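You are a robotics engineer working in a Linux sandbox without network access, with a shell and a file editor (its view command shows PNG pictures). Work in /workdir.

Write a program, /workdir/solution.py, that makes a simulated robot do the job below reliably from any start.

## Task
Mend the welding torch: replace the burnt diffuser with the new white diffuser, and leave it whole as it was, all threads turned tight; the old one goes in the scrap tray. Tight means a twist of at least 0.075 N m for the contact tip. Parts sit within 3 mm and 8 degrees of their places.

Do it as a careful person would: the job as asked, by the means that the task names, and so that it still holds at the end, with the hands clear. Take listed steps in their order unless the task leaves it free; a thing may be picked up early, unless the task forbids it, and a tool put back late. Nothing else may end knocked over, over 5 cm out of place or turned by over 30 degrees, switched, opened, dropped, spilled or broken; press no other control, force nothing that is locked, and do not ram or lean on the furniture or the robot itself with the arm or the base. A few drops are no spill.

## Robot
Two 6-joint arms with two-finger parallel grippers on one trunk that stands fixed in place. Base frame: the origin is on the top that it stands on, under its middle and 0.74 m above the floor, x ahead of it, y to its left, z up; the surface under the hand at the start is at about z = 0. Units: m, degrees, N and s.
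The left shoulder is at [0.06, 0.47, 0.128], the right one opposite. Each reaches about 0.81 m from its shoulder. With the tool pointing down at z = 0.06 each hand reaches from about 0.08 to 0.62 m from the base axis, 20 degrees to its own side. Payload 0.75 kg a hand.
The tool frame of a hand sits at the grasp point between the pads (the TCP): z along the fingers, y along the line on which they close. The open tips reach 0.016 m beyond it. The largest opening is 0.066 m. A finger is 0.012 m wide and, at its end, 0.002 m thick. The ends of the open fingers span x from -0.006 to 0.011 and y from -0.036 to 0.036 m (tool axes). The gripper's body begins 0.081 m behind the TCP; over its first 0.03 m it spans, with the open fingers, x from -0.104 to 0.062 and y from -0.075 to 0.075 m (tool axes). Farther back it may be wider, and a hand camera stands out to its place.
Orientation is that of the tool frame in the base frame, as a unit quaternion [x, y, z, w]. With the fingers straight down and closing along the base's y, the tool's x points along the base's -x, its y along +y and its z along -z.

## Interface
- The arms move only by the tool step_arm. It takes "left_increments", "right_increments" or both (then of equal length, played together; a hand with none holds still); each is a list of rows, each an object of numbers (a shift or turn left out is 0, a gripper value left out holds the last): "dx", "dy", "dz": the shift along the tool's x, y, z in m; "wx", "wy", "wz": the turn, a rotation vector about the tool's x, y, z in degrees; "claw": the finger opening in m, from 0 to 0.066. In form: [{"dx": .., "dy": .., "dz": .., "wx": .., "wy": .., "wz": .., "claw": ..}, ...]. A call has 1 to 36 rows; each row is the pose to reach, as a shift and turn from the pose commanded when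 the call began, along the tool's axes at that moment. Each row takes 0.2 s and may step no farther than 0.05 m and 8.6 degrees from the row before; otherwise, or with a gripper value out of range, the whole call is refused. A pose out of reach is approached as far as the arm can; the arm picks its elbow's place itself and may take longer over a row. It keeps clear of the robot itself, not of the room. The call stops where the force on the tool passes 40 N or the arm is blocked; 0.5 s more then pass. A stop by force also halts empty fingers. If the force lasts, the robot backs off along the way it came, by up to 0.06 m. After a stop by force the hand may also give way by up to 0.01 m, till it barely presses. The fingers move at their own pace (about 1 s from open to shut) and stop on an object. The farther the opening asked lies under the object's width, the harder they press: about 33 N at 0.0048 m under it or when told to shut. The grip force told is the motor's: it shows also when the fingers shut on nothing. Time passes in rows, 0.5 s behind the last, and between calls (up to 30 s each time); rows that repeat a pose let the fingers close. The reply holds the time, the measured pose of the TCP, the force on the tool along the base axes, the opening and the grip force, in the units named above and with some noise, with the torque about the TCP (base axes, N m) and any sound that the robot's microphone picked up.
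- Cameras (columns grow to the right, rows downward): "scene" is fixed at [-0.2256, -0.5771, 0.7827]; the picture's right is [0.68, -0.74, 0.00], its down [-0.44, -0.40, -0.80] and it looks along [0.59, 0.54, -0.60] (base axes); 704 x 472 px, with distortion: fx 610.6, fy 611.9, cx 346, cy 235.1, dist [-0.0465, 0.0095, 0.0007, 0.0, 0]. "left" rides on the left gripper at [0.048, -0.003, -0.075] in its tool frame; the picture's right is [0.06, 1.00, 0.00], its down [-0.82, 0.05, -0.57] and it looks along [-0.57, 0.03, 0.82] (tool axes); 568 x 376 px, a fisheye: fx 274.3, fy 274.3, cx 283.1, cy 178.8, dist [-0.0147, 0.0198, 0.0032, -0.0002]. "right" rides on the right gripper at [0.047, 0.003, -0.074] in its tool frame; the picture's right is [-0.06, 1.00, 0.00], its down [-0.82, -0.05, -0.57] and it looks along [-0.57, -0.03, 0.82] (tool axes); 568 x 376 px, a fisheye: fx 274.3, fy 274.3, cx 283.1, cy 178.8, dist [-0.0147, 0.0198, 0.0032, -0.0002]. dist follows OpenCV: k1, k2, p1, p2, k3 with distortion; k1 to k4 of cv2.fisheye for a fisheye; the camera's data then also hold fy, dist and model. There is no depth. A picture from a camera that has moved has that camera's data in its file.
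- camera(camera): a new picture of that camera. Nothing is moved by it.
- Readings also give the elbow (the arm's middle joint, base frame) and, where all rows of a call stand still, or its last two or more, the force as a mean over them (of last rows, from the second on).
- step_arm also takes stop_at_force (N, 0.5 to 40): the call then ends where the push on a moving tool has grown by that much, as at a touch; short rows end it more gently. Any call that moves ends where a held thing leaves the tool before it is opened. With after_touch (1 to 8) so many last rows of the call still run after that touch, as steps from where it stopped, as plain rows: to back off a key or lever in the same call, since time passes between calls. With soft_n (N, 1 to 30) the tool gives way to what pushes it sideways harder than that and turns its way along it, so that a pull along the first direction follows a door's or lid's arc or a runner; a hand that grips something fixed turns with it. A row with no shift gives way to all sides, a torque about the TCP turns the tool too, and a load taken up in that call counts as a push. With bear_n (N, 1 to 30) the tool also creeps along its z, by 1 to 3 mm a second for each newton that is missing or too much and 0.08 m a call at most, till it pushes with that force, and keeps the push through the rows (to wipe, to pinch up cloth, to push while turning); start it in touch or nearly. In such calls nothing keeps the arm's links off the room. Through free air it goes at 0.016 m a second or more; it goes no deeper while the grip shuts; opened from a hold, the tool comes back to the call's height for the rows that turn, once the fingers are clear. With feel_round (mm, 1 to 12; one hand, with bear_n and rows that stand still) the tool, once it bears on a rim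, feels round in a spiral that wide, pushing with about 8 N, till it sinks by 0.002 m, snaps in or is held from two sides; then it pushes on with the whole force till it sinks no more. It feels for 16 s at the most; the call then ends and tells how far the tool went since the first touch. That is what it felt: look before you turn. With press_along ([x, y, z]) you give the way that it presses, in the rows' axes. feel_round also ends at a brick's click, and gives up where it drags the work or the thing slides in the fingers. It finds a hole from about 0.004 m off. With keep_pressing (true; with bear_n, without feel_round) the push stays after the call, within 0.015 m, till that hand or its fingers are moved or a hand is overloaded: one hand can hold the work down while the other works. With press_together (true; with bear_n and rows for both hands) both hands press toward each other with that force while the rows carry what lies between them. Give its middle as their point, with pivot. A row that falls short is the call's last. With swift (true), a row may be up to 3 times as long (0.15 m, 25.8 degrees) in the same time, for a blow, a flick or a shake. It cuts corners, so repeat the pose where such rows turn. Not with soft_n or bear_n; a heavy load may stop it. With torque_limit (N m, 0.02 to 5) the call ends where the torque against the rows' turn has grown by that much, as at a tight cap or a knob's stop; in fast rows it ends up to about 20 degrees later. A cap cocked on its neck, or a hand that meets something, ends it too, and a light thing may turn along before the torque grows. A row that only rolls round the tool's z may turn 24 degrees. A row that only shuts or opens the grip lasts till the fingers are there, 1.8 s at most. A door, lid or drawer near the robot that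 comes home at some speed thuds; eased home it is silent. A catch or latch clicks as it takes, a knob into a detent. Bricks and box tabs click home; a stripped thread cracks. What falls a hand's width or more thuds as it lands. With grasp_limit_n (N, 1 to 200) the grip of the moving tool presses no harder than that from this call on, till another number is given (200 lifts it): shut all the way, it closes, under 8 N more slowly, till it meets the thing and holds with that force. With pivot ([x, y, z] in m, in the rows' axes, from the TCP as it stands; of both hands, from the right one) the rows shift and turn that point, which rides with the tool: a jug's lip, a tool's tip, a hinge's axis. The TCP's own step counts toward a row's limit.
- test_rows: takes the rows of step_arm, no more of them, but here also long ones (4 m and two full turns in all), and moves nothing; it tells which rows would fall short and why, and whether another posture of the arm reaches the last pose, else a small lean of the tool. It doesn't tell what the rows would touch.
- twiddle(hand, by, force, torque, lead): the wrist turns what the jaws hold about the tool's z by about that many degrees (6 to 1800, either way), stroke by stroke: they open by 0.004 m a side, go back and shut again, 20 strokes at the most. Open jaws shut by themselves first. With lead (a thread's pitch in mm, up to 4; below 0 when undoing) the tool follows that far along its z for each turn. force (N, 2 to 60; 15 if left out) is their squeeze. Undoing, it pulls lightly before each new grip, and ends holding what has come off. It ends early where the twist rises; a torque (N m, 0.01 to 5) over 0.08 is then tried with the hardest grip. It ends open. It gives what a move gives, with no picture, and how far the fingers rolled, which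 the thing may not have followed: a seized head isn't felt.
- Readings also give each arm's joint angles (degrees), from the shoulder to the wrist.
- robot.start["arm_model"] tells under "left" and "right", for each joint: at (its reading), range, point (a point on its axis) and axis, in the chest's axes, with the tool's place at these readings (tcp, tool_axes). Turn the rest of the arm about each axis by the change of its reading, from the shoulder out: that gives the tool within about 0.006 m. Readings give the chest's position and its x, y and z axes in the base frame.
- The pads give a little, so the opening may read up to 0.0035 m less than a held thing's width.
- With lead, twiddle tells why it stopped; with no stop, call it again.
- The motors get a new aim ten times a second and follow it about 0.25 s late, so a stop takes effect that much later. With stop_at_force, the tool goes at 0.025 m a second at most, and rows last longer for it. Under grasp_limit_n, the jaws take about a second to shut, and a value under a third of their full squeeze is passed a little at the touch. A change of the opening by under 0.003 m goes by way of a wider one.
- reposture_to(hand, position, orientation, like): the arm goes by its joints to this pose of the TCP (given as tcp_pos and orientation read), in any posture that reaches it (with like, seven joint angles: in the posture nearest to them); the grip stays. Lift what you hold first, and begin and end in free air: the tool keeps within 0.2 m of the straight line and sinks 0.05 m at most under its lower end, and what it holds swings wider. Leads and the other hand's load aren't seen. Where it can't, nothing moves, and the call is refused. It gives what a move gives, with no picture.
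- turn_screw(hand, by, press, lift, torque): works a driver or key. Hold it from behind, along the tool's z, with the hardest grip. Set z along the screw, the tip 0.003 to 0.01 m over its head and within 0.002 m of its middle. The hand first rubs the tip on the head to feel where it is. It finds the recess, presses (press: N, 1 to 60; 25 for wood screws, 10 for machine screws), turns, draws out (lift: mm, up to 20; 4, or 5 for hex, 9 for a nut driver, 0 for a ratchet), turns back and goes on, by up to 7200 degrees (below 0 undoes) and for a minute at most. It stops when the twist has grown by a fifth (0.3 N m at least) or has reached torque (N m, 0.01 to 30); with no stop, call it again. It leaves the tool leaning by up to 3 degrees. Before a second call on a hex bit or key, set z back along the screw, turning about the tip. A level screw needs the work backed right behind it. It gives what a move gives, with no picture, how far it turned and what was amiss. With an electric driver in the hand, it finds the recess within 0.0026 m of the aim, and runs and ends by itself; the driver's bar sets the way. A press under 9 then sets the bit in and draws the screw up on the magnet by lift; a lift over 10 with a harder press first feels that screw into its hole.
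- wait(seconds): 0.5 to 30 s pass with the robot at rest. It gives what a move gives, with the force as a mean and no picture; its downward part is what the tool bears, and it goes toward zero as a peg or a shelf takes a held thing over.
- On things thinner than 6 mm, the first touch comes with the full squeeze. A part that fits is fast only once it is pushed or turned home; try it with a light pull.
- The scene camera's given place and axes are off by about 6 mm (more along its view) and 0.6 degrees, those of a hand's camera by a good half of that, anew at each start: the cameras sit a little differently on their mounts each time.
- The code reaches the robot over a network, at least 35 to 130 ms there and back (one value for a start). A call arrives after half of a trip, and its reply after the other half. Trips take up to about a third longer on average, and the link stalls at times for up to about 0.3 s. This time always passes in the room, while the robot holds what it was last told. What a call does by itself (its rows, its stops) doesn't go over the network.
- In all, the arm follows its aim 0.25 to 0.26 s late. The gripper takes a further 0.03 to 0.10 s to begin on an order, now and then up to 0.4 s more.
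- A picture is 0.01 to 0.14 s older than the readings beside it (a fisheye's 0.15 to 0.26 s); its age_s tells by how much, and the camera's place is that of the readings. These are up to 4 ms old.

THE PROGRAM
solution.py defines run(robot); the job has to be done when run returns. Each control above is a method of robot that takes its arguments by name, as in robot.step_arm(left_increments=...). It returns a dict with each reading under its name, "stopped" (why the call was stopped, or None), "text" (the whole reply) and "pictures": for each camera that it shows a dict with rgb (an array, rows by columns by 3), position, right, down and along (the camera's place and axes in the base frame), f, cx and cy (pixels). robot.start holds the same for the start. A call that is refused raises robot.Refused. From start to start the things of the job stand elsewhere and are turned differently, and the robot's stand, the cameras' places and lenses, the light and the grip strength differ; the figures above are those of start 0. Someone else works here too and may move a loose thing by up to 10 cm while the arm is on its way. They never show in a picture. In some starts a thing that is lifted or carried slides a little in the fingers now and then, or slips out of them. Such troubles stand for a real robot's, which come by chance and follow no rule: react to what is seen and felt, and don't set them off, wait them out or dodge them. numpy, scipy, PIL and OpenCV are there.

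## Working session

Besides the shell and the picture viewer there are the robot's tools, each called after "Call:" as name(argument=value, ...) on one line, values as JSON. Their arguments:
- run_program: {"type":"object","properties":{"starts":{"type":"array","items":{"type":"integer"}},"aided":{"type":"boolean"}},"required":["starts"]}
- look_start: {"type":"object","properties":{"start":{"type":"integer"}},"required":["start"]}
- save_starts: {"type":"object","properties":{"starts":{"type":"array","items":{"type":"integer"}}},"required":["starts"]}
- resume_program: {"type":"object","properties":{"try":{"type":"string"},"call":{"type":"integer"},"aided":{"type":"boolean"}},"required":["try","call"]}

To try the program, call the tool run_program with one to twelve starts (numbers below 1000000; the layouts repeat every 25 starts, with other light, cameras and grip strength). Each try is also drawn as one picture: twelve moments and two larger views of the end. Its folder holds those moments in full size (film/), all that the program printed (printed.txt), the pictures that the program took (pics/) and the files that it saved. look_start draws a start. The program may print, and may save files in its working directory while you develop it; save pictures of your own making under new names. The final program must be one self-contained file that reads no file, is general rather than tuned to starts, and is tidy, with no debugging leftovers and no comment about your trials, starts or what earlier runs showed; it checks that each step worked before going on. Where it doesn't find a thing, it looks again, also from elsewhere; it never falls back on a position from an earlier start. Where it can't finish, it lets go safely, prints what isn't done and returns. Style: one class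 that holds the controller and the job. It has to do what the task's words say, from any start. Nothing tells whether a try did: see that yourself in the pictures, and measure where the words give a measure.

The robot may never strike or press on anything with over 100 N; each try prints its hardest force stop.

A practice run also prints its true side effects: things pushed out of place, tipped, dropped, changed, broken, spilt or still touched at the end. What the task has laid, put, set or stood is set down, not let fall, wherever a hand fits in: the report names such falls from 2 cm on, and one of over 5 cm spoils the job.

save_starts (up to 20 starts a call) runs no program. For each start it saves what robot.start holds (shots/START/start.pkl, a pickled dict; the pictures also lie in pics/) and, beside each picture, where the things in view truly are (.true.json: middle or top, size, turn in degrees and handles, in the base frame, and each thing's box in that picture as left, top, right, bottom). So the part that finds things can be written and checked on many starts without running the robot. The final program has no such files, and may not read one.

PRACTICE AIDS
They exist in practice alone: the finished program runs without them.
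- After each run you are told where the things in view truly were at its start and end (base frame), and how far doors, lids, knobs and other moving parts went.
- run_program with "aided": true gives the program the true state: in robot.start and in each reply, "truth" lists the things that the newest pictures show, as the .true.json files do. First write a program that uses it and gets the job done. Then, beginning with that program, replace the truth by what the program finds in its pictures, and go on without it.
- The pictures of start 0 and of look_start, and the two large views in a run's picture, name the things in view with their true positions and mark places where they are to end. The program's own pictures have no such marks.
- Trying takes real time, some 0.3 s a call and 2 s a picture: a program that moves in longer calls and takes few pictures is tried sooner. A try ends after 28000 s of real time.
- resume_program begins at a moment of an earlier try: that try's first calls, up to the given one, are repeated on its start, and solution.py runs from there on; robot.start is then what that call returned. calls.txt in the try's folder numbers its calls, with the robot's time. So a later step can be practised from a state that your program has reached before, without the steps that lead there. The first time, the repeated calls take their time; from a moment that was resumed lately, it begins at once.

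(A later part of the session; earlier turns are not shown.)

```bash
cd /workdir; cat src/a_head.py src/b_arm.py
```

```text
"""Mend a welding torch with two arms: swap its burnt diffuser for the new white one.

Places are given in the torch's frame: the origin is on the table under the torch's head, z points up
and y toward the parts rack. A part's own frame has its origin in the middle of its lower end and z
along its axis. Every thing is modelled as a few convex pieces, which serve both to find it in the
hand cameras' pictures and to keep the hands clear of it.
"""
from itertools import chain, product
from types import SimpleNamespace

import cv2
import numpy as np
from numpy.linalg import inv, norm
from scipy.spatial import ConvexHull
from scipy.spatial.distance import cdist

UP = np.array([0.0, 0.0, 1.0])
STILL = np.eye(4)


def unit(v):
    return v / (norm(v, axis=-1, keepdims=True) + 1e-12)


def rot(vector):
    return cv2.Rodrigues(np.asarray(vector, float))[0]


def rotvec(matrix):
    return cv2.Rodrigues(np.ascontiguousarray(matrix[:3, :3]))[0].ravel()


def frame(origin=(0, 0, 0), axes=np.eye(3)):
    pose = np.eye(4)
    pose[:3, :3], pose[:3, 3] = axes, origin
    return pose


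def spin(degrees, axis=2):
    return frame(axes=rot(np.radians(degrees) * np.eye(3)[axis]))


def nudge(change):
    """The pose that a rotation vector and a shift, six numbers in all, stand for."""
    return frame(change[3:6], rot(change[:3]))


def apply(pose, points):
    return np.asarray(points) @ pose[:3, :3].T + pose[:3, 3]


def gap(start, end):
    """The rotation vector and the shift that lead from one pose to another."""
    return np.r_[rotvec(end[:3, :3] @ start[:3, :3].T), end[:3, 3] - start[:3, 3]]


def tool(place, heading, lean=0.0):
    """A tool pose whose camera faces the heading, with the fingers tipped that way from straight down."""
    return frame(place) @ spin(heading) @ spin(180 - lean, 1)


def tones(rgb):
    """Colours on a scale on which the light's tint is an offset and its brightness counts little."""
    logs = np.log(np.asarray(rgb, np.float32) + 8)
    return logs - 0.6 * logs.mean(-1, keepdims=True)


def piece(points, colour=None, solid=True):
    """A convex piece of a thing. One without a colour only hides what lies behind it."""
    points = np.array(points, float)
    planes = np.unique(ConvexHull(points).equations.round(6), axis=0) if solid else None
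    return SimpleNamespace(points=points, colour=colour, planes=planes)


def block(xs, ys, zs, colour=None):
    return piece(list(product(xs, ys, zs)), colour, solid=len(zs) > 1)


def lathe(profile, colour=None, at=(0, 0), sides=24):
    """A turned piece with the given (radius, height) profile; a single pair gives a flat disc."""
    angles = np.arange(sides) * 2 * np.pi / sides
    points = [(at[0] + r * np.cos(a), at[1] + r * np.sin(a), z) for r, z in profile for a in angles]
    return piece(points, colour, solid=len(profile) > 1)


def rod(start, end, radius):
    corners = unit(np.array([p for p in product((-1, 0, 1), repeat=3) if any(p)], float)) * radius
    return piece(np.vstack([corners + start, corners + end]))


TABLE, BLUE, SLATE, PAPER = (135, 170, 150), (80, 165, 225), (80, 82, 92), (235, 240, 238)
BLACK, HOLE, STEEL, RED = (45, 48, 50), (25, 22, 18), (205, 205, 205), (190, 45, 60)
BRASS, BRIGHT_BRASS, COPPER = (120, 115, 55), (225, 205, 115), (140, 80, 42)


def diffuser(side, end, bore):
    return [lathe([(0.01, 0), (0.01, 0.024)], side)] + [
        lathe([(r, z)], colour) for z in (0, 0.024) for r, colour in ((0.0098, end), (0.0066, bore))]


SHAPES = {
    "base": [block((-0.0448, 0.0448), (-0.11, 0.0396), (0, 0.008), BLUE),
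             block((-0.0853, -0.0147), (0.0965, 0.304), (0, 0.003), SLATE),
             block((-0.0853, -0.0147), (0.11, 0.2905), (0, 0.014), SLATE),
             *[lathe([(0.0037, 0.0092)], STEEL, at) for at in product((-0.033, 0.033), (-0.0986, 0.028))],
             *[block((-0.083, -0.0694), (y - 0.0273, y + 0.0273), (0.0142,), PAPER) for y in (0.1401, 0.2003, 0.2605)],
             lathe([(0.0077, 0.0142)], PAPER, (-0.05, 0.2003)),
             lathe([(0.0042, 0.0142)], HOLE, (-0.05, 0.2003)),
             lathe([(0.005, 0.014), (0.005, 0.025)], None, (-0.05, 0.1401), 8),
             lathe([(0.009, 0.014), (0.009, 0.025)], None, (-0.05, 0.2605), 8)],
    "torch": [piece([(x, y, z) for x in (-0.024, 0.024)
                     for y, z in ((-0.088, 0.008), (-0.088, 0.034), (-0.056, 0.034), (-0.024, 0.008))]),
              rod((0, -0.040, 0.030), (0, -0.036, 0.034), 0.0145),
              rod((0, -0.033, 0.038), (0, -0.008, 0.066), 0.010),
              rod((0, -0.008, 0.066), (0, 0, 0.082), 0.010),
              lathe([(0.0135, 0.090), (0.0135, 0.103)], BLACK),
              lathe([(0.011, 0.103), (0.011, 0.1235)], BRASS),
              lathe([(0.0104, 0.1245)], BRIGHT_BRASS),
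              lathe([(0.006, 0.1245), (0.006, 0.1485)], BRASS),
              lathe([(0.0056, 0.1495)], BRIGHT_BRASS),
              lathe([(0.0045, 0.1495)], HOLE)],
    "nozzle": [lathe([(0.0135, 0), (0.0135, 0.062), (0.0102, 0.084)], (100, 115, 108)),
               lathe([(0.0115, 0)], HOLE), lathe([(0.01, 0.084)], (165, 165, 165)), lathe([(0.0079, 0.084)], HOLE)],
    "tip": [lathe([(0.003, 0), (0.003, 0.0095)], COPPER),
            lathe([(0.00866, 0.0095), (0.00866, 0.025)], COPPER, sides=6),
            lathe([(0.006, 0.025), (0.006, 0.036), (0.0036, 0.045)], COPPER),
            lathe([(0.0034, 0.045)], (190, 110, 60))],
    "old diffuser": diffuser((48, 46, 46), (60, 58, 58), HOLE),
    "new diffuser": diffuser((185, 190, 190), (240, 242, 240), (110, 112, 112)),
    "tray": [block((-0.0515, 0.0515), (-0.0615, 0.0615), (0, 0.004), RED)] + [
        piece([(x * (0.0515 + z / 10), y * (0.0615 + z / 10), z) for x in xs for y in ys for z in (0, 0.03)], RED)
        for wall in ((-1, -0.95), (0.95, 1)) for xs, ys in ((wall, (-1, 1)), ((-1, 1), wall))],
    "leaflet": [piece([(x, y, z) for x, z in ((0, 0), (0.135, 0.265), (0.193, 0)) for y in (-0.21, 0.21)])],
}
# Points on the leaflet's face, just inside its lower edge and its sides, and the same just outside.
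LEAFLET_RIM = np.array([[(0.51 * z, y, z) for y, z in [(y, 0.012 * s) for y in np.linspace(-0.2, 0.2, 30)] + [
    (side * (0.21 - 0.01 * s), z) for side in (-1, 1) for z in np.linspace(0.01, 0.13, 8)]] for s in (1, -1)])

NOZZLE, TIP, OLD, NEW = "nozzle", "tip", "old diffuser", "new diffuser"
# Each part's size; where on its axis it is gripped, by which point of the pads; and on the torch the
# height of its seat and the height at which its lower end first meets anything.
PARTS = {
    NOZZLE: SimpleNamespace(width=0.027, length=0.084, hold=0.048, pad=(0.001, 0, 0.004), seat=0.103, entry=0.185),
    TIP: SimpleNamespace(width=0.015, length=0.045, hold=0.024, pad=(0.0, 0, 0.008), seat=0.140, entry=0.1495),
    OLD: SimpleNamespace(width=0.020, length=0.024, hold=0.0145, pad=(0.002, 0, 0.008), seat=0.125, entry=0.1495),
    NEW: SimpleNamespace(width=0.020, length=0.024, hold=0.0145, pad=(0.002, 0, 0.008), seat=0.125, entry=0.1495),
}
SEATS = {name: frame((0, 0, part.seat)) for name, part in PARTS.items()}
STEM_TOP = 0.1495
PITCH, THREAD = 0.00125, 0.0054  # of the tip's thread, and how deep it goes in
TIP_LOOSE = frame(UP * THREAD) @ SEATS[TIP]  # where the tip rests before its thread takes
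SPARE = 0.013  # by how much the jaws open wider than a part
LEANS = (0, 15, -15, 25, -25, 33, -33, -38, 42, -42, 50, 57)  # angles between the fingers and a held part's axis

# The hand, in the tool's frame. A finger's y counts outward from its pad.
FINGER = np.array([[(x, y, z) for x in xs for y in ys] for z, xs, ys in (
    (0.016, (-0.002, 0.008), (0, 0.003)), (-0.026, (-0.018, 0.017), (0.002, 0.021)),
    (-0.065, (-0.029, 0.026), (0.004, 0.032)))])
HAND_BOXES = (((-0.024, 0.024), (-0.075, 0.075), (-0.105, -0.075)), ((-0.062, 0.062), (-0.03, 0.03), (-0.135, -0.081)),
              ((-0.104, -0.06), (-0.027, 0.027), (-0.11, -0.081)), ((-0.115, -0.06), (-0.027, 0.027), (-0.14, -0.09)))
FINGER_EDGES = np.array([[(-0.0208, 0.0052, -0.0358), (-0.002, -0.0001, 0.016)],
                         [(-0.002, -0.0001, 0.016), (0.0076, 0, 0.016)],
                         [(0.0083, 0.003, 0.0136), (0.0162, 0.0202, -0.0258)]])
FINGER_POINTS = np.vstack([a + (b - a) * t for a, b in zip(FINGER, FINGER[1:]) for t in np.linspace(0, 1, 7)])
FINGER_POINTS = np.vstack([FINGER_POINTS, (FINGER_POINTS[1::4] + FINGER_POINTS[3::4]) / 2])
HAND_POINTS = np.array([p for box in HAND_BOXES for p in product(
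    *[np.linspace(a, b, 2 + int((b - a) / 0.016)) for a, b in box])
    if any(np.isclose(c, ends).any() for c, ends in zip(p, box))])

WRIST, REACH = (0, 0, -0.2), 0.597  # the wrist in the tool's frame, and how far it may be from the shoulder
JOINTS = [0, 1, 3, 4, 5, 6]  # the moving ones among the seven that are read
# How far a joint's command must lie below (first row) or above it before friction lets it move.
STICTION = np.radians([[-0.14, -1.75, -0.75, -0.05, -0.18, -0.1], [0.14, -0.25, -0.1, 0.05, 0.18, 0.1]])


def hand_points(opening):
    """Points on the hand's surface, and the room that each should have."""
    fingers = FINGER_POINTS + [0, opening / 2, 0]
    points = np.vstack([fingers, fingers * [1, -1, 1], HAND_POINTS])
    return points, np.interp(-points[:, 2], [-0.016, 0.03, 0.08], [0.0025, 0.006, 0.013])


class TorchRepair:
    """The controller of both arms and the job. A step that fails raises RuntimeError."""

    def __init__(self, robot):
        self.robot = robot
        self.now = robot.start
        self.random = np.random.default_rng(0)
        self.arms = [self.describe_arm(name) for name in ("left", "right")]
        self.places = {}  # the known things that no hand holds
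        self.seated = set()  # the parts that are home on the torch
        self.last_seen = {}
        self.turner = self.helper = None  # the arm that screws the tip, and the other
        self.tight = self.inspected = False

    def note(self, *words):
        pass


    def mark(self, tag):
        pass

    # ---- Arms ----

    def describe_arm(self, name):
        start = self.robot.start
        model, chest = start["arm_model"][name], np.array(start["chest position"])
        signs = np.array([1, 1, 1, 1, 1, 1] if name == "left" else [-1, 1, 1, -1, 1, -1])  # undo the mirroring
        arm = SimpleNamespace(
            name=name, signs=signs, at=np.radians(model["at"])[JOINTS] * signs, limits=np.radians(model["range"])[JOINTS],
            points=np.array(model["point"])[JOINTS] + chest, axes=unit(np.array(model["axis"])[JOINTS] * signs[:, None]),
            tool=frame(np.array(model["tcp"]) + chest, rot(rotvec(np.array(model["tool_axes"]).T))),
            base=STILL, part=None, grasp=None, resting=False)
        # The estimated errors: six joint offsets, the camera's turn and shift on its mount, the base's shift.
        arm.error = np.zeros(15)
        arm.covariance = np.diag(np.r_[np.radians([3, 1.5, 1.5, 2.5, 2, 2]), [0.006] * 3, 0.002, 0.002, 0.004,
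                                       0.05, 0.05, 0.003] ** 2)
        picture = start["pictures"][name]
        axes = np.array([picture["right"], picture["down"], picture["along"]]).T
        arm.aim = self.reading(arm)
        arm.mount = inv(arm.aim) @ frame(picture["position"], rot(rotvec(axes)))
        arm.seen_at = self.joints(arm)
        return arm

    def other(self, arm):
        return self.arms[arm is self.arms[0]]

    def reading(self, arm):
        *vector, scalar = self.now[arm.name + "_orientation"]
        turn = unit(np.array(vector, float)) * 2 * np.arctan2(norm(vector), scalar)
        return frame(self.now[arm.name + "_tcp_pos"], rot(turn))

    def opening(self, arm):
        return self.now[arm.name + "_grip_width"]

    @staticmethod
    def forward(arm, q):
        """The tool's pose, its Jacobian and the joints' places in the robot's frame."""
        pose, points, axes = np.eye(4), np.empty((6, 3)), np.empty((6, 3))
        for i, (point, axis, angle) in enumerate(zip(arm.points, arm.axes, q - arm.at)):
            points[i], axes[i], turn = apply(pose, point), pose[:3, :3] @ axis, rot(axis * angle)
            pose = pose @ frame(point - turn @ point, turn)
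        pose = pose @ arm.tool
        return pose, np.vstack([axes.T, np.cross(axes, pose[:3, 3] - points).T]), points

    def joints(self, arm):
        """The joint angles, sharpened by the finer reading of the tool's position."""
        q = np.radians(self.now[arm.name + "_joint angles"])[JOINTS] * arm.signs
        pose, jacobian, _ = self.forward(arm, q)
        weights = np.repeat([1.0, 20.0], 3)
        slope = jacobian * weights[:, None]
        return q + np.linalg.solve(slope.T @ slope + 4 * np.eye(6), slope.T @ (weights * gap(pose, self.reading(arm))))

    def command(self, arm):
        """The joint angles that the arm was last told to take."""
        q = self.joints(arm)
        for _ in range(4):
            pose, jacobian, _ = self.forward(arm, q)
            q = q + np.linalg.solve(jacobian.T @ jacobian + 1e-6 * np.eye(6), jacobian.T @ gap(pose, arm.aim))
        return q

    def pose(self, arm, q=None, error=None):
        """Where the tool truly is in the torch's frame."""
        q, error = self.joints(arm) if q is None else q, arm.error if error is None else error
        return frame(error[12:]) @ arm.base @ self.forward(arm, q + error[:6])[0]

    @staticmethod
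    def mount(arm, error=None):
        return arm.mount @ nudge((arm.error if error is None else error)[6:12])

    def camera(self, arm, q=None, error=None):
        return self.pose(arm, q, error) @ self.mount(arm, error)

    @staticmethod
    def shoulder(arm):
        return apply(arm.base, arm.points[1]) + arm.error[12:]

    def solve(self, arm, pose, q=None):
        """Joint angles that put the tool at a pose, the nearest to q if given; None if it's out of reach."""
        goal = inv(frame(arm.error[12:]) @ arm.base) @ pose
        wrist = apply(goal, WRIST) - arm.points[1]
        if norm(wrist) > REACH:
            return None
        if q is None:
            azimuth = np.arctan2(wrist[1], wrist[0])
            roll = np.arctan2(-goal[0, 1], goal[1, 1]) - azimuth
            q = np.array([-azimuth, 0.3, 1.1, 0, 1.2, (roll + np.pi) % (2 * np.pi) - np.pi])
        weights = np.repeat([0.2, 1.0], 3)
        for _ in range(25):
            at, jacobian, _ = self.forward(arm, q + arm.error[:6])
            miss, slope = weights * gap(at, goal), jacobian * weights[:, None]
            if norm(miss) < 2e-5:
                inside = (q > arm.limits[:, 0] + 0.1) & (q < arm.limits[:, 1] - 0.1)
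                return q if inside.all() and q[2] > 0.3 and q[4] > 0.3 else None
            change = np.linalg.solve(slope.T @ slope + 1e-5 * np.eye(6), slope.T @ miss)
            q = q + change * min(1, 0.5 / np.abs(change).max())
        return None

    def within_reach(self, arm, pose, point):
        """The pose, leant about a point of the tool just as far as the arm's length demands."""
        centre = apply(pose, point)
        axis = unit(np.cross(centre - self.shoulder(arm), UP))
        for angle in np.arange(0, 0.2, 0.005):
            leant = frame(centre, rot(axis * angle)) @ frame(-centre) @ pose
            if norm(apply(leant, WRIST) - self.shoulder(arm)) < REACH:
                break
        return leant

    # ---- Moving ----

    def play(self, arm, commands, claw=None, **options):
        """Takes the arm's command through the given joint angles. Tells whether it wasn't stopped."""
        poses, last = [], self.command(arm)
        for q in commands:
            for count in range(1, 200):
                steps = [self.forward(arm, q)[0] for q in np.linspace(last, q, count + 1)]
                gaps = np.array([gap(a, b) for a, b in zip(steps, steps[1:])])
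                if norm(gaps[:, :3], axis=1).max() < np.radians(8) and norm(gaps[:, 3:], axis=1).max() < 0.04:
                    break
            poses, last = poses + steps[1:], q
        for first in range(0, len(poses), 36):
            rows = []
            for pose in poses[first:first + 36]:
                change = inv(arm.aim) @ pose
                values = np.r_[change[:3, 3], np.degrees(rotvec(change))].tolist()
                rows.append(dict(zip(("dx", "dy", "dz", "wx", "wy", "wz"), values), **({"claw": claw} if claw else {})))
            self.now = self.robot.step_arm(**{arm.name + "_increments": rows}, **options)
            arm.aim = pose
            if self.now["stopped"] or "short" in self.now["text"]:
                self.resume(arm)
                return False
        return True

    def resume(self, arm):
        """After a stop, makes the place where the arm stands its command."""
        pose = self.reading(arm)
        turn = rotvec(pose)
        self.now = self.robot.reposture_to(
            hand=arm.name, position=pose[:3, 3].tolist(), like=self.now[arm.name + "_joint angles"],
            orientation=np.r_[unit(turn) * np.sin(norm(turn) / 2), np.cos(norm(turn) / 2)].tolist())
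        arm.aim = pose

    def jaws(self, arm, claw, **options):
        self.now = self.robot.step_arm(**{arm.name + "_increments": [{"claw": claw}]}, **options)

    def roll(self, arm, degrees, pace=23, **options):
        """Rolls the hand, counterclockwise from above for degrees over 0. Tells whether it wasn't stopped."""
        calls = int(np.ceil(abs(degrees) / min(120, 36 * pace)))
        for _ in range(calls):
            angles = np.linspace(0, -degrees / calls, 1 + int(np.ceil(abs(degrees) / calls / pace)))[1:]
            self.now = self.robot.step_arm(**{arm.name + "_increments": [{"wz": a} for a in angles.tolist()]}, **options)
            arm.aim = arm.aim @ spin(angles[-1])
            if self.now["stopped"] or "short" in self.now["text"]:
                self.resume(arm)
                return False
        return True

    def check_hold(self, arm):
        name = arm.part
        if name and self.opening(arm) < PARTS[name].width - 0.006:
            self.last_seen[name], arm.part = self.pose(arm)[:3, 3] * [1, 1, 0], None
            raise RuntimeError("the %s slipped out of the fingers" % name)

    def relax(self, arm):
        """Takes away any push or pull without moving the arm."""
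        q = self.joints(arm)
        self.play(arm, [q + STICTION.mean(0)])

    def steer(self, arm, goal, point=(0, 0, 0)):
        """One short move that takes a point of the tool toward its place at the goal pose.

        A joint that has to turn back ends up less exactly, so it is left alone unless it is needed."""
        q, goal = self.joints(arm), self.within_reach(arm, goal, point)
        tension, pose = self.command(arm) - q, self.pose(arm, q)
        weights = np.array([0.05, 0.05, 0.02, 1, 1, 0.5])
        miss = weights * gap(pose @ frame(point), goal @ frame(point))
        slope = np.array([weights * gap(pose @ frame(point), self.pose(arm, q + 1e-4 * e) @ frame(point)) / 1e-4
                          for e in np.eye(6)]).T
        best = None
        for moving in product((0, 1), repeat=6):
            change = np.linalg.lstsq(slope * moving, miss, rcond=None)[0] * moving
            needed = np.where(change > 0, np.maximum(tension, STICTION[1]), np.minimum(tension, STICTION[0]))
            doubt = (0.0004 + 0.25 * np.abs(needed - tension) ** 0.5 * 0.07) * moving
            cost = norm(slope @ change - miss) ** 2 + norm(slope * doubt) ** 2
            if best is None or cost < best[0]:
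                best = cost, q + change + np.where(moving, needed, np.clip(tension, *STICTION))
        if not self.play(arm, [best[1]]):
            raise RuntimeError("the %s arm was stopped" % arm.name)
        self.check_hold(arm)

    def settle(self, arm, goal, point=(0, 0, 0), within=0.0005):
        goal = self.within_reach(arm, goal, point)
        for _ in range(7):
            miss = gap(self.pose(arm) @ frame(point), goal @ frame(point))
            self.note("   settle", np.degrees(miss[:3]).round(2), (miss[3:] * 1e3).round(2))
            if norm(miss[3:5]) < within and abs(miss[5]) < 0.002 and norm(miss[:2]) < 0.02:
                return
            self.steer(arm, goal, point)

    def feed(self, arm, goal, way, step, point=(0, 0, 0), guided=False, lag=0.008):
        """Moves the tool along a direction, step by step, till it is level with the goal pose or has
        fallen behind its command by lag. Gives the distance left. A guided tool isn't steered sideways."""
        behind = 0.0
        for _ in range(80):
            pose = self.pose(arm)
            left = (apply(goal, point) - apply(pose, point)) @ way
            if left < 0.001 or behind > lag:
                break
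            stride = min(step, left)
            self.steer(arm, frame(way * stride) @ pose if guided else frame(way * (stride - left)) @ goal, point)
            went = (apply(self.pose(arm), point) - apply(pose, point)) @ way
            behind = max(0.0, behind + stride - 1.5 * went)
            self.note("   feed", (np.array([stride, went, left - went, behind]) * 1e3).round(1),
                      (gap(self.pose(arm) @ frame(point), goal @ frame(point))[3:5] * 1e3).round(1),
                      self.now[arm.name + "_wrist_force"])
        return left

    def ladder(self, arm, q, width):
        """Joint angles that draw the hand up from q rung by rung, and in toward the shoulder where it must."""
        rungs = [q]
        for _ in range(8):
            pose = self.pose(arm, rungs[-1])
            inward = unit((self.shoulder(arm) - pose[:3, 3]) * [1, 1, 0])
            options = [self.solve(arm, frame(UP * up + inward * back) @ pose, rungs[-1])
                       for up, back in ((0.04, 0), (0.04, 0.025), (0.02, 0.045), (0.04, -0.025))]
            options = [q for q in options if q is not None]
            if options and pose[2, 3] < 0.33:
                rungs.append(max(options, key=lambda q: min(1.3, self.clearance(arm, q, width, passing=True))))
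        return rungs

    def travel(self, arm, goal, claw=None):
        """Goes to the given joint angles, drawing the arm up on the way as far as the things need."""
        def clear(a, b):
            count = 2 + int(np.abs((b - a) * [1, 1, 1, 0.5, 0.5, 0.3]).max() / 0.025)
            return all(self.clearance(arm, q, width, passing=True) >= enough for q in self.random.permutation(np.linspace(a, b, count)))

        start, width = self.joints(arm), max(self.opening(arm), claw or 0)
        enough = 0.85 * min([1.0] + [self.clearance(arm, q, width, passing=True) for q in (start, goal)])
        ups, downs = (self.ladder(arm, q, width) for q in (start, goal))
        for i, j in sorted(product(range(len(ups)), range(len(downs))), key=sum):
            path = ups[:i + 1] + downs[j::-1]
            if clear(ups[i], downs[j]) and all(map(clear, path, path[1:])):
                break
        else:
            raise RuntimeError("no clear way for the %s arm" % arm.name)
        commands, tension = [], np.clip(self.command(arm) - start, *STICTION)
        for a, b in zip(path, path[1:]):
            if np.abs(b - a).max() > 0.002:
                tension = np.where(np.abs(b - a) < 0.002, tension, np.where(b > a, STICTION[1], STICTION[0]))
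                commands += [a + tension] * (not commands) + [b + tension]
        self.note("travel", arm.name, i, j, round(enough, 2), np.degrees(goal).round())
        if not self.play(arm, commands, claw):
            raise RuntimeError("the %s arm was stopped on its way" % arm.name)
        self.check_hold(arm)

    def rest(self, arm):
        """Takes a hand out of the other's way, to its own side of the table."""
        if not arm.resting:
            place = apply(arm.base, (0.24, np.sign(arm.points[1][1]) * 0.5, 0.26)) + arm.error[12:]
            self.travel(arm, self.solve(arm, tool(place, np.degrees(rotvec(arm.base)[2]))))
            arm.resting = True

    def go(self, arm, goal, claw=None):
        """Travels once the other arm is out of the way."""
        self.rest(self.other(arm))
        arm.resting = False
        self.travel(arm, goal, claw)
```

```bash
cd /workdir; cat src/c_vision.py src/d_plan.py
```

```text
    # ---- Seeing ----

    @staticmethod
    def project(picture, points):
        """Where points given in a hand camera's frame show in its fisheye picture."""
        k = picture["dist"]
        off_axis = np.hypot(points[..., 0], points[..., 1]) + 1e-12
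        angle = np.arctan2(off_axis, points[..., 2])
        square = np.minimum(angle ** 2, 2.0)
        scale = angle * (1 + square * (k[0] + square * (k[1] + square * (k[2] + square * k[3])))) / off_axis
        return points[..., :2] * scale[..., None] * [picture["f"], picture["fy"]] + [picture["cx"], picture["cy"]]

    @staticmethod
    def sample(image, pixels):
        flat = pixels.reshape(len(pixels), -1, 2).astype(np.float32)
        values = cv2.remap(image, flat, None, cv2.INTER_LINEAR, borderMode=cv2.BORDER_REPLICATE)
        return values.reshape(pixels.shape[:-1] + image.shape[2:])

    def develop(self, arm, picture):
        """Adds to a picture a smoothed copy and a mask of what the fingers and the lens's rim hide."""
        picture = dict(picture, smooth=cv2.GaussianBlur(picture["rgb"].astype(np.float32), (0, 0), 0.6))
        rows, columns = np.indices(picture["rgb"].shape[:2])
        hidden = np.uint8((np.hypot(columns - picture["cx"], rows - picture["cy"]) > 290) | (rows > 350))
        half = self.now[arm.name + "_grip_width"] / 2
        for side in (-1, 1):
            points = apply(inv(self.mount(arm)), (FINGER.reshape(-1, 3) + [0, half, 0]) * [1, side, 1])
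            cv2.fillConvexPoly(hidden, cv2.convexHull(np.int32(self.project(picture, points).round())), 1)
        picture["hidden"] = cv2.dilate(hidden, np.ones((5, 5), np.uint8)) > 0
        return picture

    @staticmethod
    def silhouette(points, eye):
        """Evenly spaced points round a convex piece's outline as seen from the eye."""
        ahead = unit(unit(points - eye).mean(0))
        across = unit(np.cross(ahead, [0.3, 0.8, 0.1]))
        flat = (points - eye) @ np.c_[across, np.cross(ahead, across)]
        flat /= np.maximum((points - eye) @ ahead, 1e-3)[:, None]
        corners = cv2.convexHull(np.float32(flat), returnPoints=False)[:, 0]
        loop = points[np.r_[corners, corners[0]]]
        along = np.r_[0, np.cumsum(norm(np.diff(unit(loop - eye), axis=0), axis=1))]
        steps = np.linspace(0, along[-1], max(20, int(along[-1] / 0.014)), endpoint=False)
        return np.array([np.interp(steps, along, loop[:, i]) for i in range(3)]).T

    def draw(self, picture, things):
        """Paints the things, given as {name: pose in the camera's frame} from back to front.

        Gives an image of piece numbers (0 is the table) and the pieces with their outlines."""
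        numbers = np.zeros(picture["hidden"].shape, np.uint8)
        drawn = [SimpleNamespace(name="table", colour=TABLE)]
        for name, pose in things.items():
            eye = inv(pose)[:3, 3]
            for part in sorted(SHAPES[name], key=lambda p: -round(np.abs(p.points[:, 2] - eye[2]).min(), 5)
                               * (not p.points[:, 2].min() < eye[2] < p.points[:, 2].max())):
                points = self.silhouette(part.points, eye)
                seen = apply(pose, points)
                if unit(seen.mean(0))[2] > 0:
                    pixels = self.project(picture, seen)
                    cv2.fillPoly(numbers, [np.int32((pixels * 16).round())], len(drawn), shift=4)
                    drawn.append(SimpleNamespace(name=name, colour=part.colour, points=points, pixels=pixels))
        return numbers, drawn

    def expected_edges(self, picture, things, wanted):
        """The outline points that should show of the wanted things, given as {name: pose to list it at}.

        Each row holds a point, the way out in the picture, the colour step, and the piece's width."""
        numbers, drawn = self.draw(picture, things)
        colours = np.array([d.colour or [np.nan] * 3 for d in drawn], float)
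        size = np.array(numbers.shape[::-1])
        edges = [np.zeros((0, 9))]
        for number, d in enumerate(drawn):
            if d.name not in wanted or d.colour is None:
                continue
            along = np.roll(d.pixels, -1, 0) - np.roll(d.pixels, 1, 0)
            outward = unit(along[:, ::-1] * [1, -1])
            inner, outer = (tuple(np.clip((d.pixels + outward * s).round(), 0, size - 1).astype(int).T[::-1])
                            for s in (-1.0, 1.6))
            step = colours[number] - colours[numbers[outer]]
            step -= 0.6 * step.mean(1, keepdims=True)
            shows = (numbers[inner] == number) & (numbers[outer] < number) & (norm(step, axis=1) > 20)
            shows &= ~picture["hidden"][outer] & (d.pixels > 3).all(1) & (d.pixels < size - 4).all(1)
            width = 8 * cv2.contourArea(np.float32(d.pixels)) / norm(along, axis=1).sum()
            edges.append(np.c_[apply(wanted[d.name], d.points), outward, unit(step), np.full(len(step), width)][shows])
        return np.vstack(edges)

    def fit(self, picture, edges_at, view, spread):
        """Finds the change x, of covariance `spread`, at which the expected edges meet the picture's.

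        view(x) takes the edges' points into the camera's frame and edges_at(x) lists the edges.
        Gives x, its covariance, and how many edges were found and expected."""
        def pixels(x, edges):
            return self.project(picture, apply(view(x), edges[:, :3]))

        def slopes(x, edges):
            at = pixels(x, edges)
            return at, np.stack([(pixels(x + 1e-5 * e, edges) - at) / 1e-5 for e in np.eye(len(x))], -1)

        def tone(at, edges):
            return np.einsum("e...c,ec->e...", self.sample(picture["smooth"], at), edges[:, 5:8])

        x, prior, root = np.zeros(len(spread)), inv(spread), np.linalg.cholesky(spread)
        for scale, apart in ((1.3, 3.0), (0.3, 1.5)):
            edges = edges_at(x)
            if len(edges) < 12:
                return x, spread, 0, len(edges)
            edges = edges[::1 + len(edges) // 250]
            at, slope = slopes(x, edges)
            tries = np.vstack([0 * x, self.random.normal(size=(3000, len(x))) @ root.T * scale])
            moved, out = at[:, None] + (slope @ tries.T).transpose(0, 2, 1), edges[:, None, 3:5] * apart
            score = np.clip(tone(moved - out, edges) - tone(moved + out, edges), 0, 30).mean(0)
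            x = x + tries[np.argmax(score - 0.1 * ((x + tries) @ prior * (x + tries)).sum(1))]
        for reach in (7, 5, 3, 2, 2):
            edges = edges_at(x)
            edges = edges[edges[:, 8] > reach]
            if len(edges) < 12:
                return x, spread, 0, len(edges)
            at, slope = slopes(x, edges)
            slope = np.einsum("eix,ei->ex", slope, edges[:, 3:5])
            offsets = np.arange(-reach - 1, reach + 1.1, 0.5)
            profile = tone(at[:, None] + edges[:, None, 3:5] * offsets[:, None], edges)
            fall = profile[:, :-2] - profile[:, 2:]
            crests = fall[:, 1:-1] * (fall[:, 1:-1] >= np.maximum(fall[:, :-2], fall[:, 2:]))
            peak = np.argmax(crests * np.exp(-0.5 * (offsets[2:-2] / reach) ** 2), 1)
            before, best, after = (fall[np.arange(len(edges)), peak + i] for i in range(3))
            found = (best > 4) & (best >= before) & (best >= after)
            miss = offsets[2 + peak] + 0.25 * (before - after) / np.minimum(before - 2 * best + after, -1e-6)
            change = 0 * x
            for width in (1.0, 0.6, 0.4, 0.3, 0.3):
                weight = found / (1 + ((slope @ change - miss) / (width * reach)) ** 2) ** 1.5 / (0.5 * reach) ** 2
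                information = prior + (slope.T * weight) @ slope
                change = np.linalg.solve(information, (slope.T * weight) @ miss - prior @ x)
            x = x + change
        self.last = (edges, miss - slope @ change, found)
        return x, inv(information), int((found & (np.abs(slope @ change - miss) < 1)).sum()), len(edges)

    def in_view(self, camera, **supposed):
        """The known things' poses in a camera's frame, from back to front."""
        places = dict(self.places, **{arm.part: self.pose(arm) @ arm.grasp for arm in self.arms if arm.part})
        places.update(supposed)
        depth = {"leaflet": -3, "tray": -2, "base": -1, "torch": 0.1}
        shown = [name for name in places if places[name] is not None]
        shown.sort(key=lambda name: depth.get(name) or apply(places[name], UP * PARTS[name].length)[2])
        return {name: inv(camera) @ places[name] for name in shown}

    @staticmethod
    def correct(arm, slope, change, left):
        """Updates an arm's error estimate from what was learnt about some functions of it."""
        spread = slope @ arm.covariance @ slope.T
        gain = arm.covariance @ slope.T @ inv(spread)
        arm.error, arm.covariance = arm.error + gain @ change, arm.covariance - gain @ (spread - left) @ gain.T

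    def calibrate(self, arm, picture):
        """Finds from the fingers' outlines how the camera sits on the hand."""
        def view(x):
            return inv(self.mount(arm, arm.error + slope.T @ x))

        def edges_at(x):
            edges = []
            for side in (-1, 1):
                ends = (FINGER_EDGES + [0, self.opening(arm) / 2, 0]) * [1, side, 1]
                middle = self.project(picture, apply(view(x), ends.mean((0, 1))))
                for (start, end), count in zip(ends, (22, 8, 18)):
                    points = np.linspace(start, end, count)
                    pixels = self.project(picture, apply(view(x), points))
                    outward = unit(np.gradient(pixels, axis=0)[:, ::-1] * [1, -1])
                    outward *= np.sign(((pixels - middle) * outward).sum())
                    edges.append(np.c_[points, outward, np.full((count, 4), [-0.58, -0.58, -0.58, 20])][1:-1])
            return np.vstack(edges)

        slope = np.eye(15)[6:12]
        x, left, found, expected = self.fit(picture, edges_at, view, slope @ arm.covariance @ slope.T)
        self.note("calibrate", arm.name, found, expected, np.degrees(x[:3]).round(2), (x[3:] * 1e3).round(1))
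        if found > 0.6 * expected:
            self.correct(arm, slope, x, left)
        return found > 0.6 * expected

    def camera_slope(self, arm):
        """How the camera's pose, in its own frame, changes with the arm's errors."""
        q = self.joints(arm)
        changes = [inv(self.camera(arm, q)) @ self.camera(arm, q, arm.error + 1e-4 * e) for e in np.eye(15)]
        return np.array([np.r_[rotvec(change), change[:3, 3]] / 1e-4 for change in changes]).T

    def refine(self, arm, picture):
        """Corrects the arm's error estimate from the way that the fixture shows in its camera."""
        camera, slope = self.camera(arm), self.camera_slope(arm)
        fixed = ["base", "torch"] + [name for name in (NOZZLE, TIP) if name in self.seated]

        def edges_at(x):
            seen_from = camera @ nudge(x)
            held = {arm.part: seen_from @ inv(self.mount(arm)) @ arm.grasp} if arm.part else {}
            return self.expected_edges(picture, self.in_view(seen_from, **held), {n: self.places[n] for n in fixed})

        x, left, found, expected = self.fit(
            picture, edges_at, lambda x: inv(camera @ nudge(x)), slope @ arm.covariance @ slope.T)
        self.note("refine", arm.name, found, expected, np.degrees(x[:3]).round(2), (x[3:] * 1e3).round(1))
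        if found >= max(25, 0.6 * expected):
            self.correct(arm, slope, x, left)
        return found >= max(25, 0.6 * expected)

    def locate(self, picture, name, place, about, doubt):
        """Fits a part's outline near a supposed place, letting it turn and shift in the frame `about` by
        the six standard deviations in doubt. Gives the place and the share of its outline that was found."""
        def moved(x):
            return about @ nudge(x) @ inv(about) @ place

        def edges_at(x):
            return self.expected_edges(picture, self.in_view(picture["camera"], **{name: moved(x)}), {name: STILL})

        x, _, found, expected = self.fit(
            picture, edges_at, lambda x: inv(picture["camera"]) @ moved(x), np.diag(np.square(doubt) + 1e-10))
        self.note("locate", name, found, expected, np.degrees(x[:3]).round(1), (x[3:] * 1e3).round(1))
        return moved(x), found / (expected + 5)
    # ---- Planning ----

    def distances(self, points, ignore=(), only=SHAPES):
        """How far each point is, at least, from the nearest known thing."""
        nearest = np.full(len(points), np.inf)
        for name, place in self.places.items():
            if name in only and name not in ignore:
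                local = apply(inv(place), points)
                for part in SHAPES[name]:
                    if part.planes is not None:
                        nearest = np.minimum(nearest, (part.planes[:, :3] @ local.T + part.planes[:, 3:]).max(0))
        return nearest

    def body(self, arm, q, opening):
        """Points of the hand and the forearm, each with its radius and the room that it should have."""
        pose, _, joints = self.forward(arm, q + arm.error[:6])
        hand, room = hand_points(opening)
        links = np.vstack([np.linspace(joints[2], joints[4], 12), np.linspace(joints[4], apply(pose, (0, 0, -0.14)), 4)])
        points = apply(frame(arm.error[12:]) @ arm.base, np.vstack([apply(pose, hand), links]))
        return points, np.r_[0 * room, [0.04] * len(links)], np.r_[room, [0.02] * len(links)]

    def clearance(self, arm, q, opening, ignore=(), passing=False, load=None):
        """The smallest ratio of room had to room wanted. A passing hand wants more, also for what it holds."""
        points, radii, room = self.body(arm, q, opening)
        name, grasp = load or (passing and arm.part, arm.grasp)
        if name:
            held = apply(self.pose(arm, q) @ grasp, SHAPES[name][0].points[::2])
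            points, radii = np.vstack([points, held]), np.r_[radii, np.zeros(len(held))]
            room = np.r_[room, np.full(len(held), 0.002)]
        ratio = ((np.minimum(self.distances(points, ignore), points[:, 2]) - radii) / (room + 0.012 * passing)).min()
        if passing:
            other = self.other(arm)
            there, thick, _ = self.body(other, self.joints(other), self.opening(other))
            ratio = min(ratio, (cdist(points[::3], there[::3]) - radii[::3, None] - thick[::3]).min() / 0.04)
        return ratio

    @staticmethod
    def grasp_for(name, lean):
        """A part's pose in the tool's frame when it is gripped with the fingers leaning to its axis."""
        return frame(PARTS[name].pad) @ inv(tool((0, 0, PARTS[name].hold), 0, lean))

    def on_torch(self, place):
        return norm(place[:2, 3]) < 0.008 and place[2, 3] > 0.09

    def access(self, arm, name, place, grasp, taking, roll=0.0, budget=np.inf):
        """The cheapest way for an arm to take a part from a place or to put it there, or None.

        Gives the place turned to suit, the tool's pose there, its opening, and the joint angles at which it
        hovers over it. Where room is short, a loose part is taken off centre: the closing fingers draw it in."""
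        part, standing, on_torch = PARTS[name], place[2, 2] > 0.9, self.on_torch(place)
        ignore = [name] + [n for n in self.seated if on_torch]
        turns = [spin(angle) for angle in (range(0, 360, 60 if name == TIP else 10) if standing else (0, 180))]
        if name in (OLD, NEW) and not standing:
            turns += [frame((0, 0, part.length)) @ spin(180, 1) @ turn for turn in turns]
        height = part.length - part.hold + 0.024 if standing else 0.035
        height = max(height, on_torch * (part.entry - place[2, 3] + 0.014))

        def cramp(room):
            return 3 * max(0, 1.2 - room) if room > 0.4 else np.inf

        best = None
        for aside in (0, -0.008, 0.008, -0.016, 0.016) if taking and not on_torch else (0,):
            opening, options = part.width + SPARE + 2 * abs(aside), []
            hand, wanted = hand_points(opening)
            for turned in (place @ turn for turn in turns if 40 * abs(aside) < budget and opening < 0.066):
                pose = turned @ inv(grasp) @ frame((0, aside, 0))
                if pose[2, 2] < -0.5 and norm(apply(pose, WRIST) - self.shoulder(arm)) < REACH:
                    points = apply(pose, hand)
                    least = cramp((np.minimum(self.distances(points, ignore), points[:, 2]) / wanted).min())
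                    q = self.solve(arm, pose) if 40 * abs(aside) + least < budget else None
                    if q is not None:
                        strain = 0.3 * abs(q[3]) + 0.05 * (q[5] - roll) ** 2 + max(0, 0.6 - q[2]) + max(0, 0.6 - q[4])
                        options.append((40 * abs(aside) + strain, least, turned, pose, q))
            for cost, least, turned, pose, q in sorted(options, key=lambda option: sum(option[:2])):
                if cost + least >= budget:
                    break
                path = [frame(UP * z) @ pose for z in np.linspace(0, height, 4)]
                path = [self.solve(arm, self.within_reach(arm, p, part.pad) if name == TIP else p, q) for p in path]
                if all(q is not None for q in path):
                    rooms = [self.clearance(arm, q, opening, ignore) for q in path]
                    rooms += [self.clearance(arm, q, part.width, ignore, load=(name, grasp)) for q in path[1:] if aside]
                    cost += cramp(min(rooms))
                    if cost < budget:
                        budget, best = cost, SimpleNamespace(
                            cost=cost, place=turned, pose=pose, opening=opening, height=height, hover=path[-1])
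        return best

    def plan(self, arms, name, source=None, goal=None):
        """The arm and the grasp that best take a part from one place to another, or None."""
        best = SimpleNamespace(cost=np.inf)
        for lean, arm in product(LEANS, arms):
            cost, grasp = abs(lean) / 60, self.grasp_for(name, lean)
            for place in (place for place in (goal, source) if place is not None):
                access = cost < best.cost and self.access(arm, name, place, grasp, place is source, 0, best.cost - cost)
                cost += access.cost if access else np.inf
            if cost < best.cost:
                best = SimpleNamespace(cost=cost, arm=arm, grasp=grasp, lean=lean)
        return best if best.cost < np.inf else None

    def free_spots(self, name, near):
        """Places on the table with room all round for a part to stand, the nearest to a point first."""
        spots = apply(self.arms[0].base, [(x, y, 0.01) for x in np.arange(0.13, 0.46, 0.03) for y in np.arange(-0.36, 0.37, 0.03)])
        room = np.minimum(self.distances(spots, [name]), norm(spots[:, :2], axis=1) - 0.05)
        room = np.min([room] + [norm((spots - self.shoulder(arm))[:, :2], axis=1) - 0.16 for arm in self.arms], axis=0)
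        apart = np.minimum(self.distances(spots, [name], only=set(PARTS) - self.seated), 0.16)
        order = np.argsort(norm((spots - near)[:, :2], axis=1) - 2 * np.minimum(room, 0.08) - 2 * apart)
        return [frame(spots[i] * [1, 1, 0]) for i in order if room[i] > 0.045]
```

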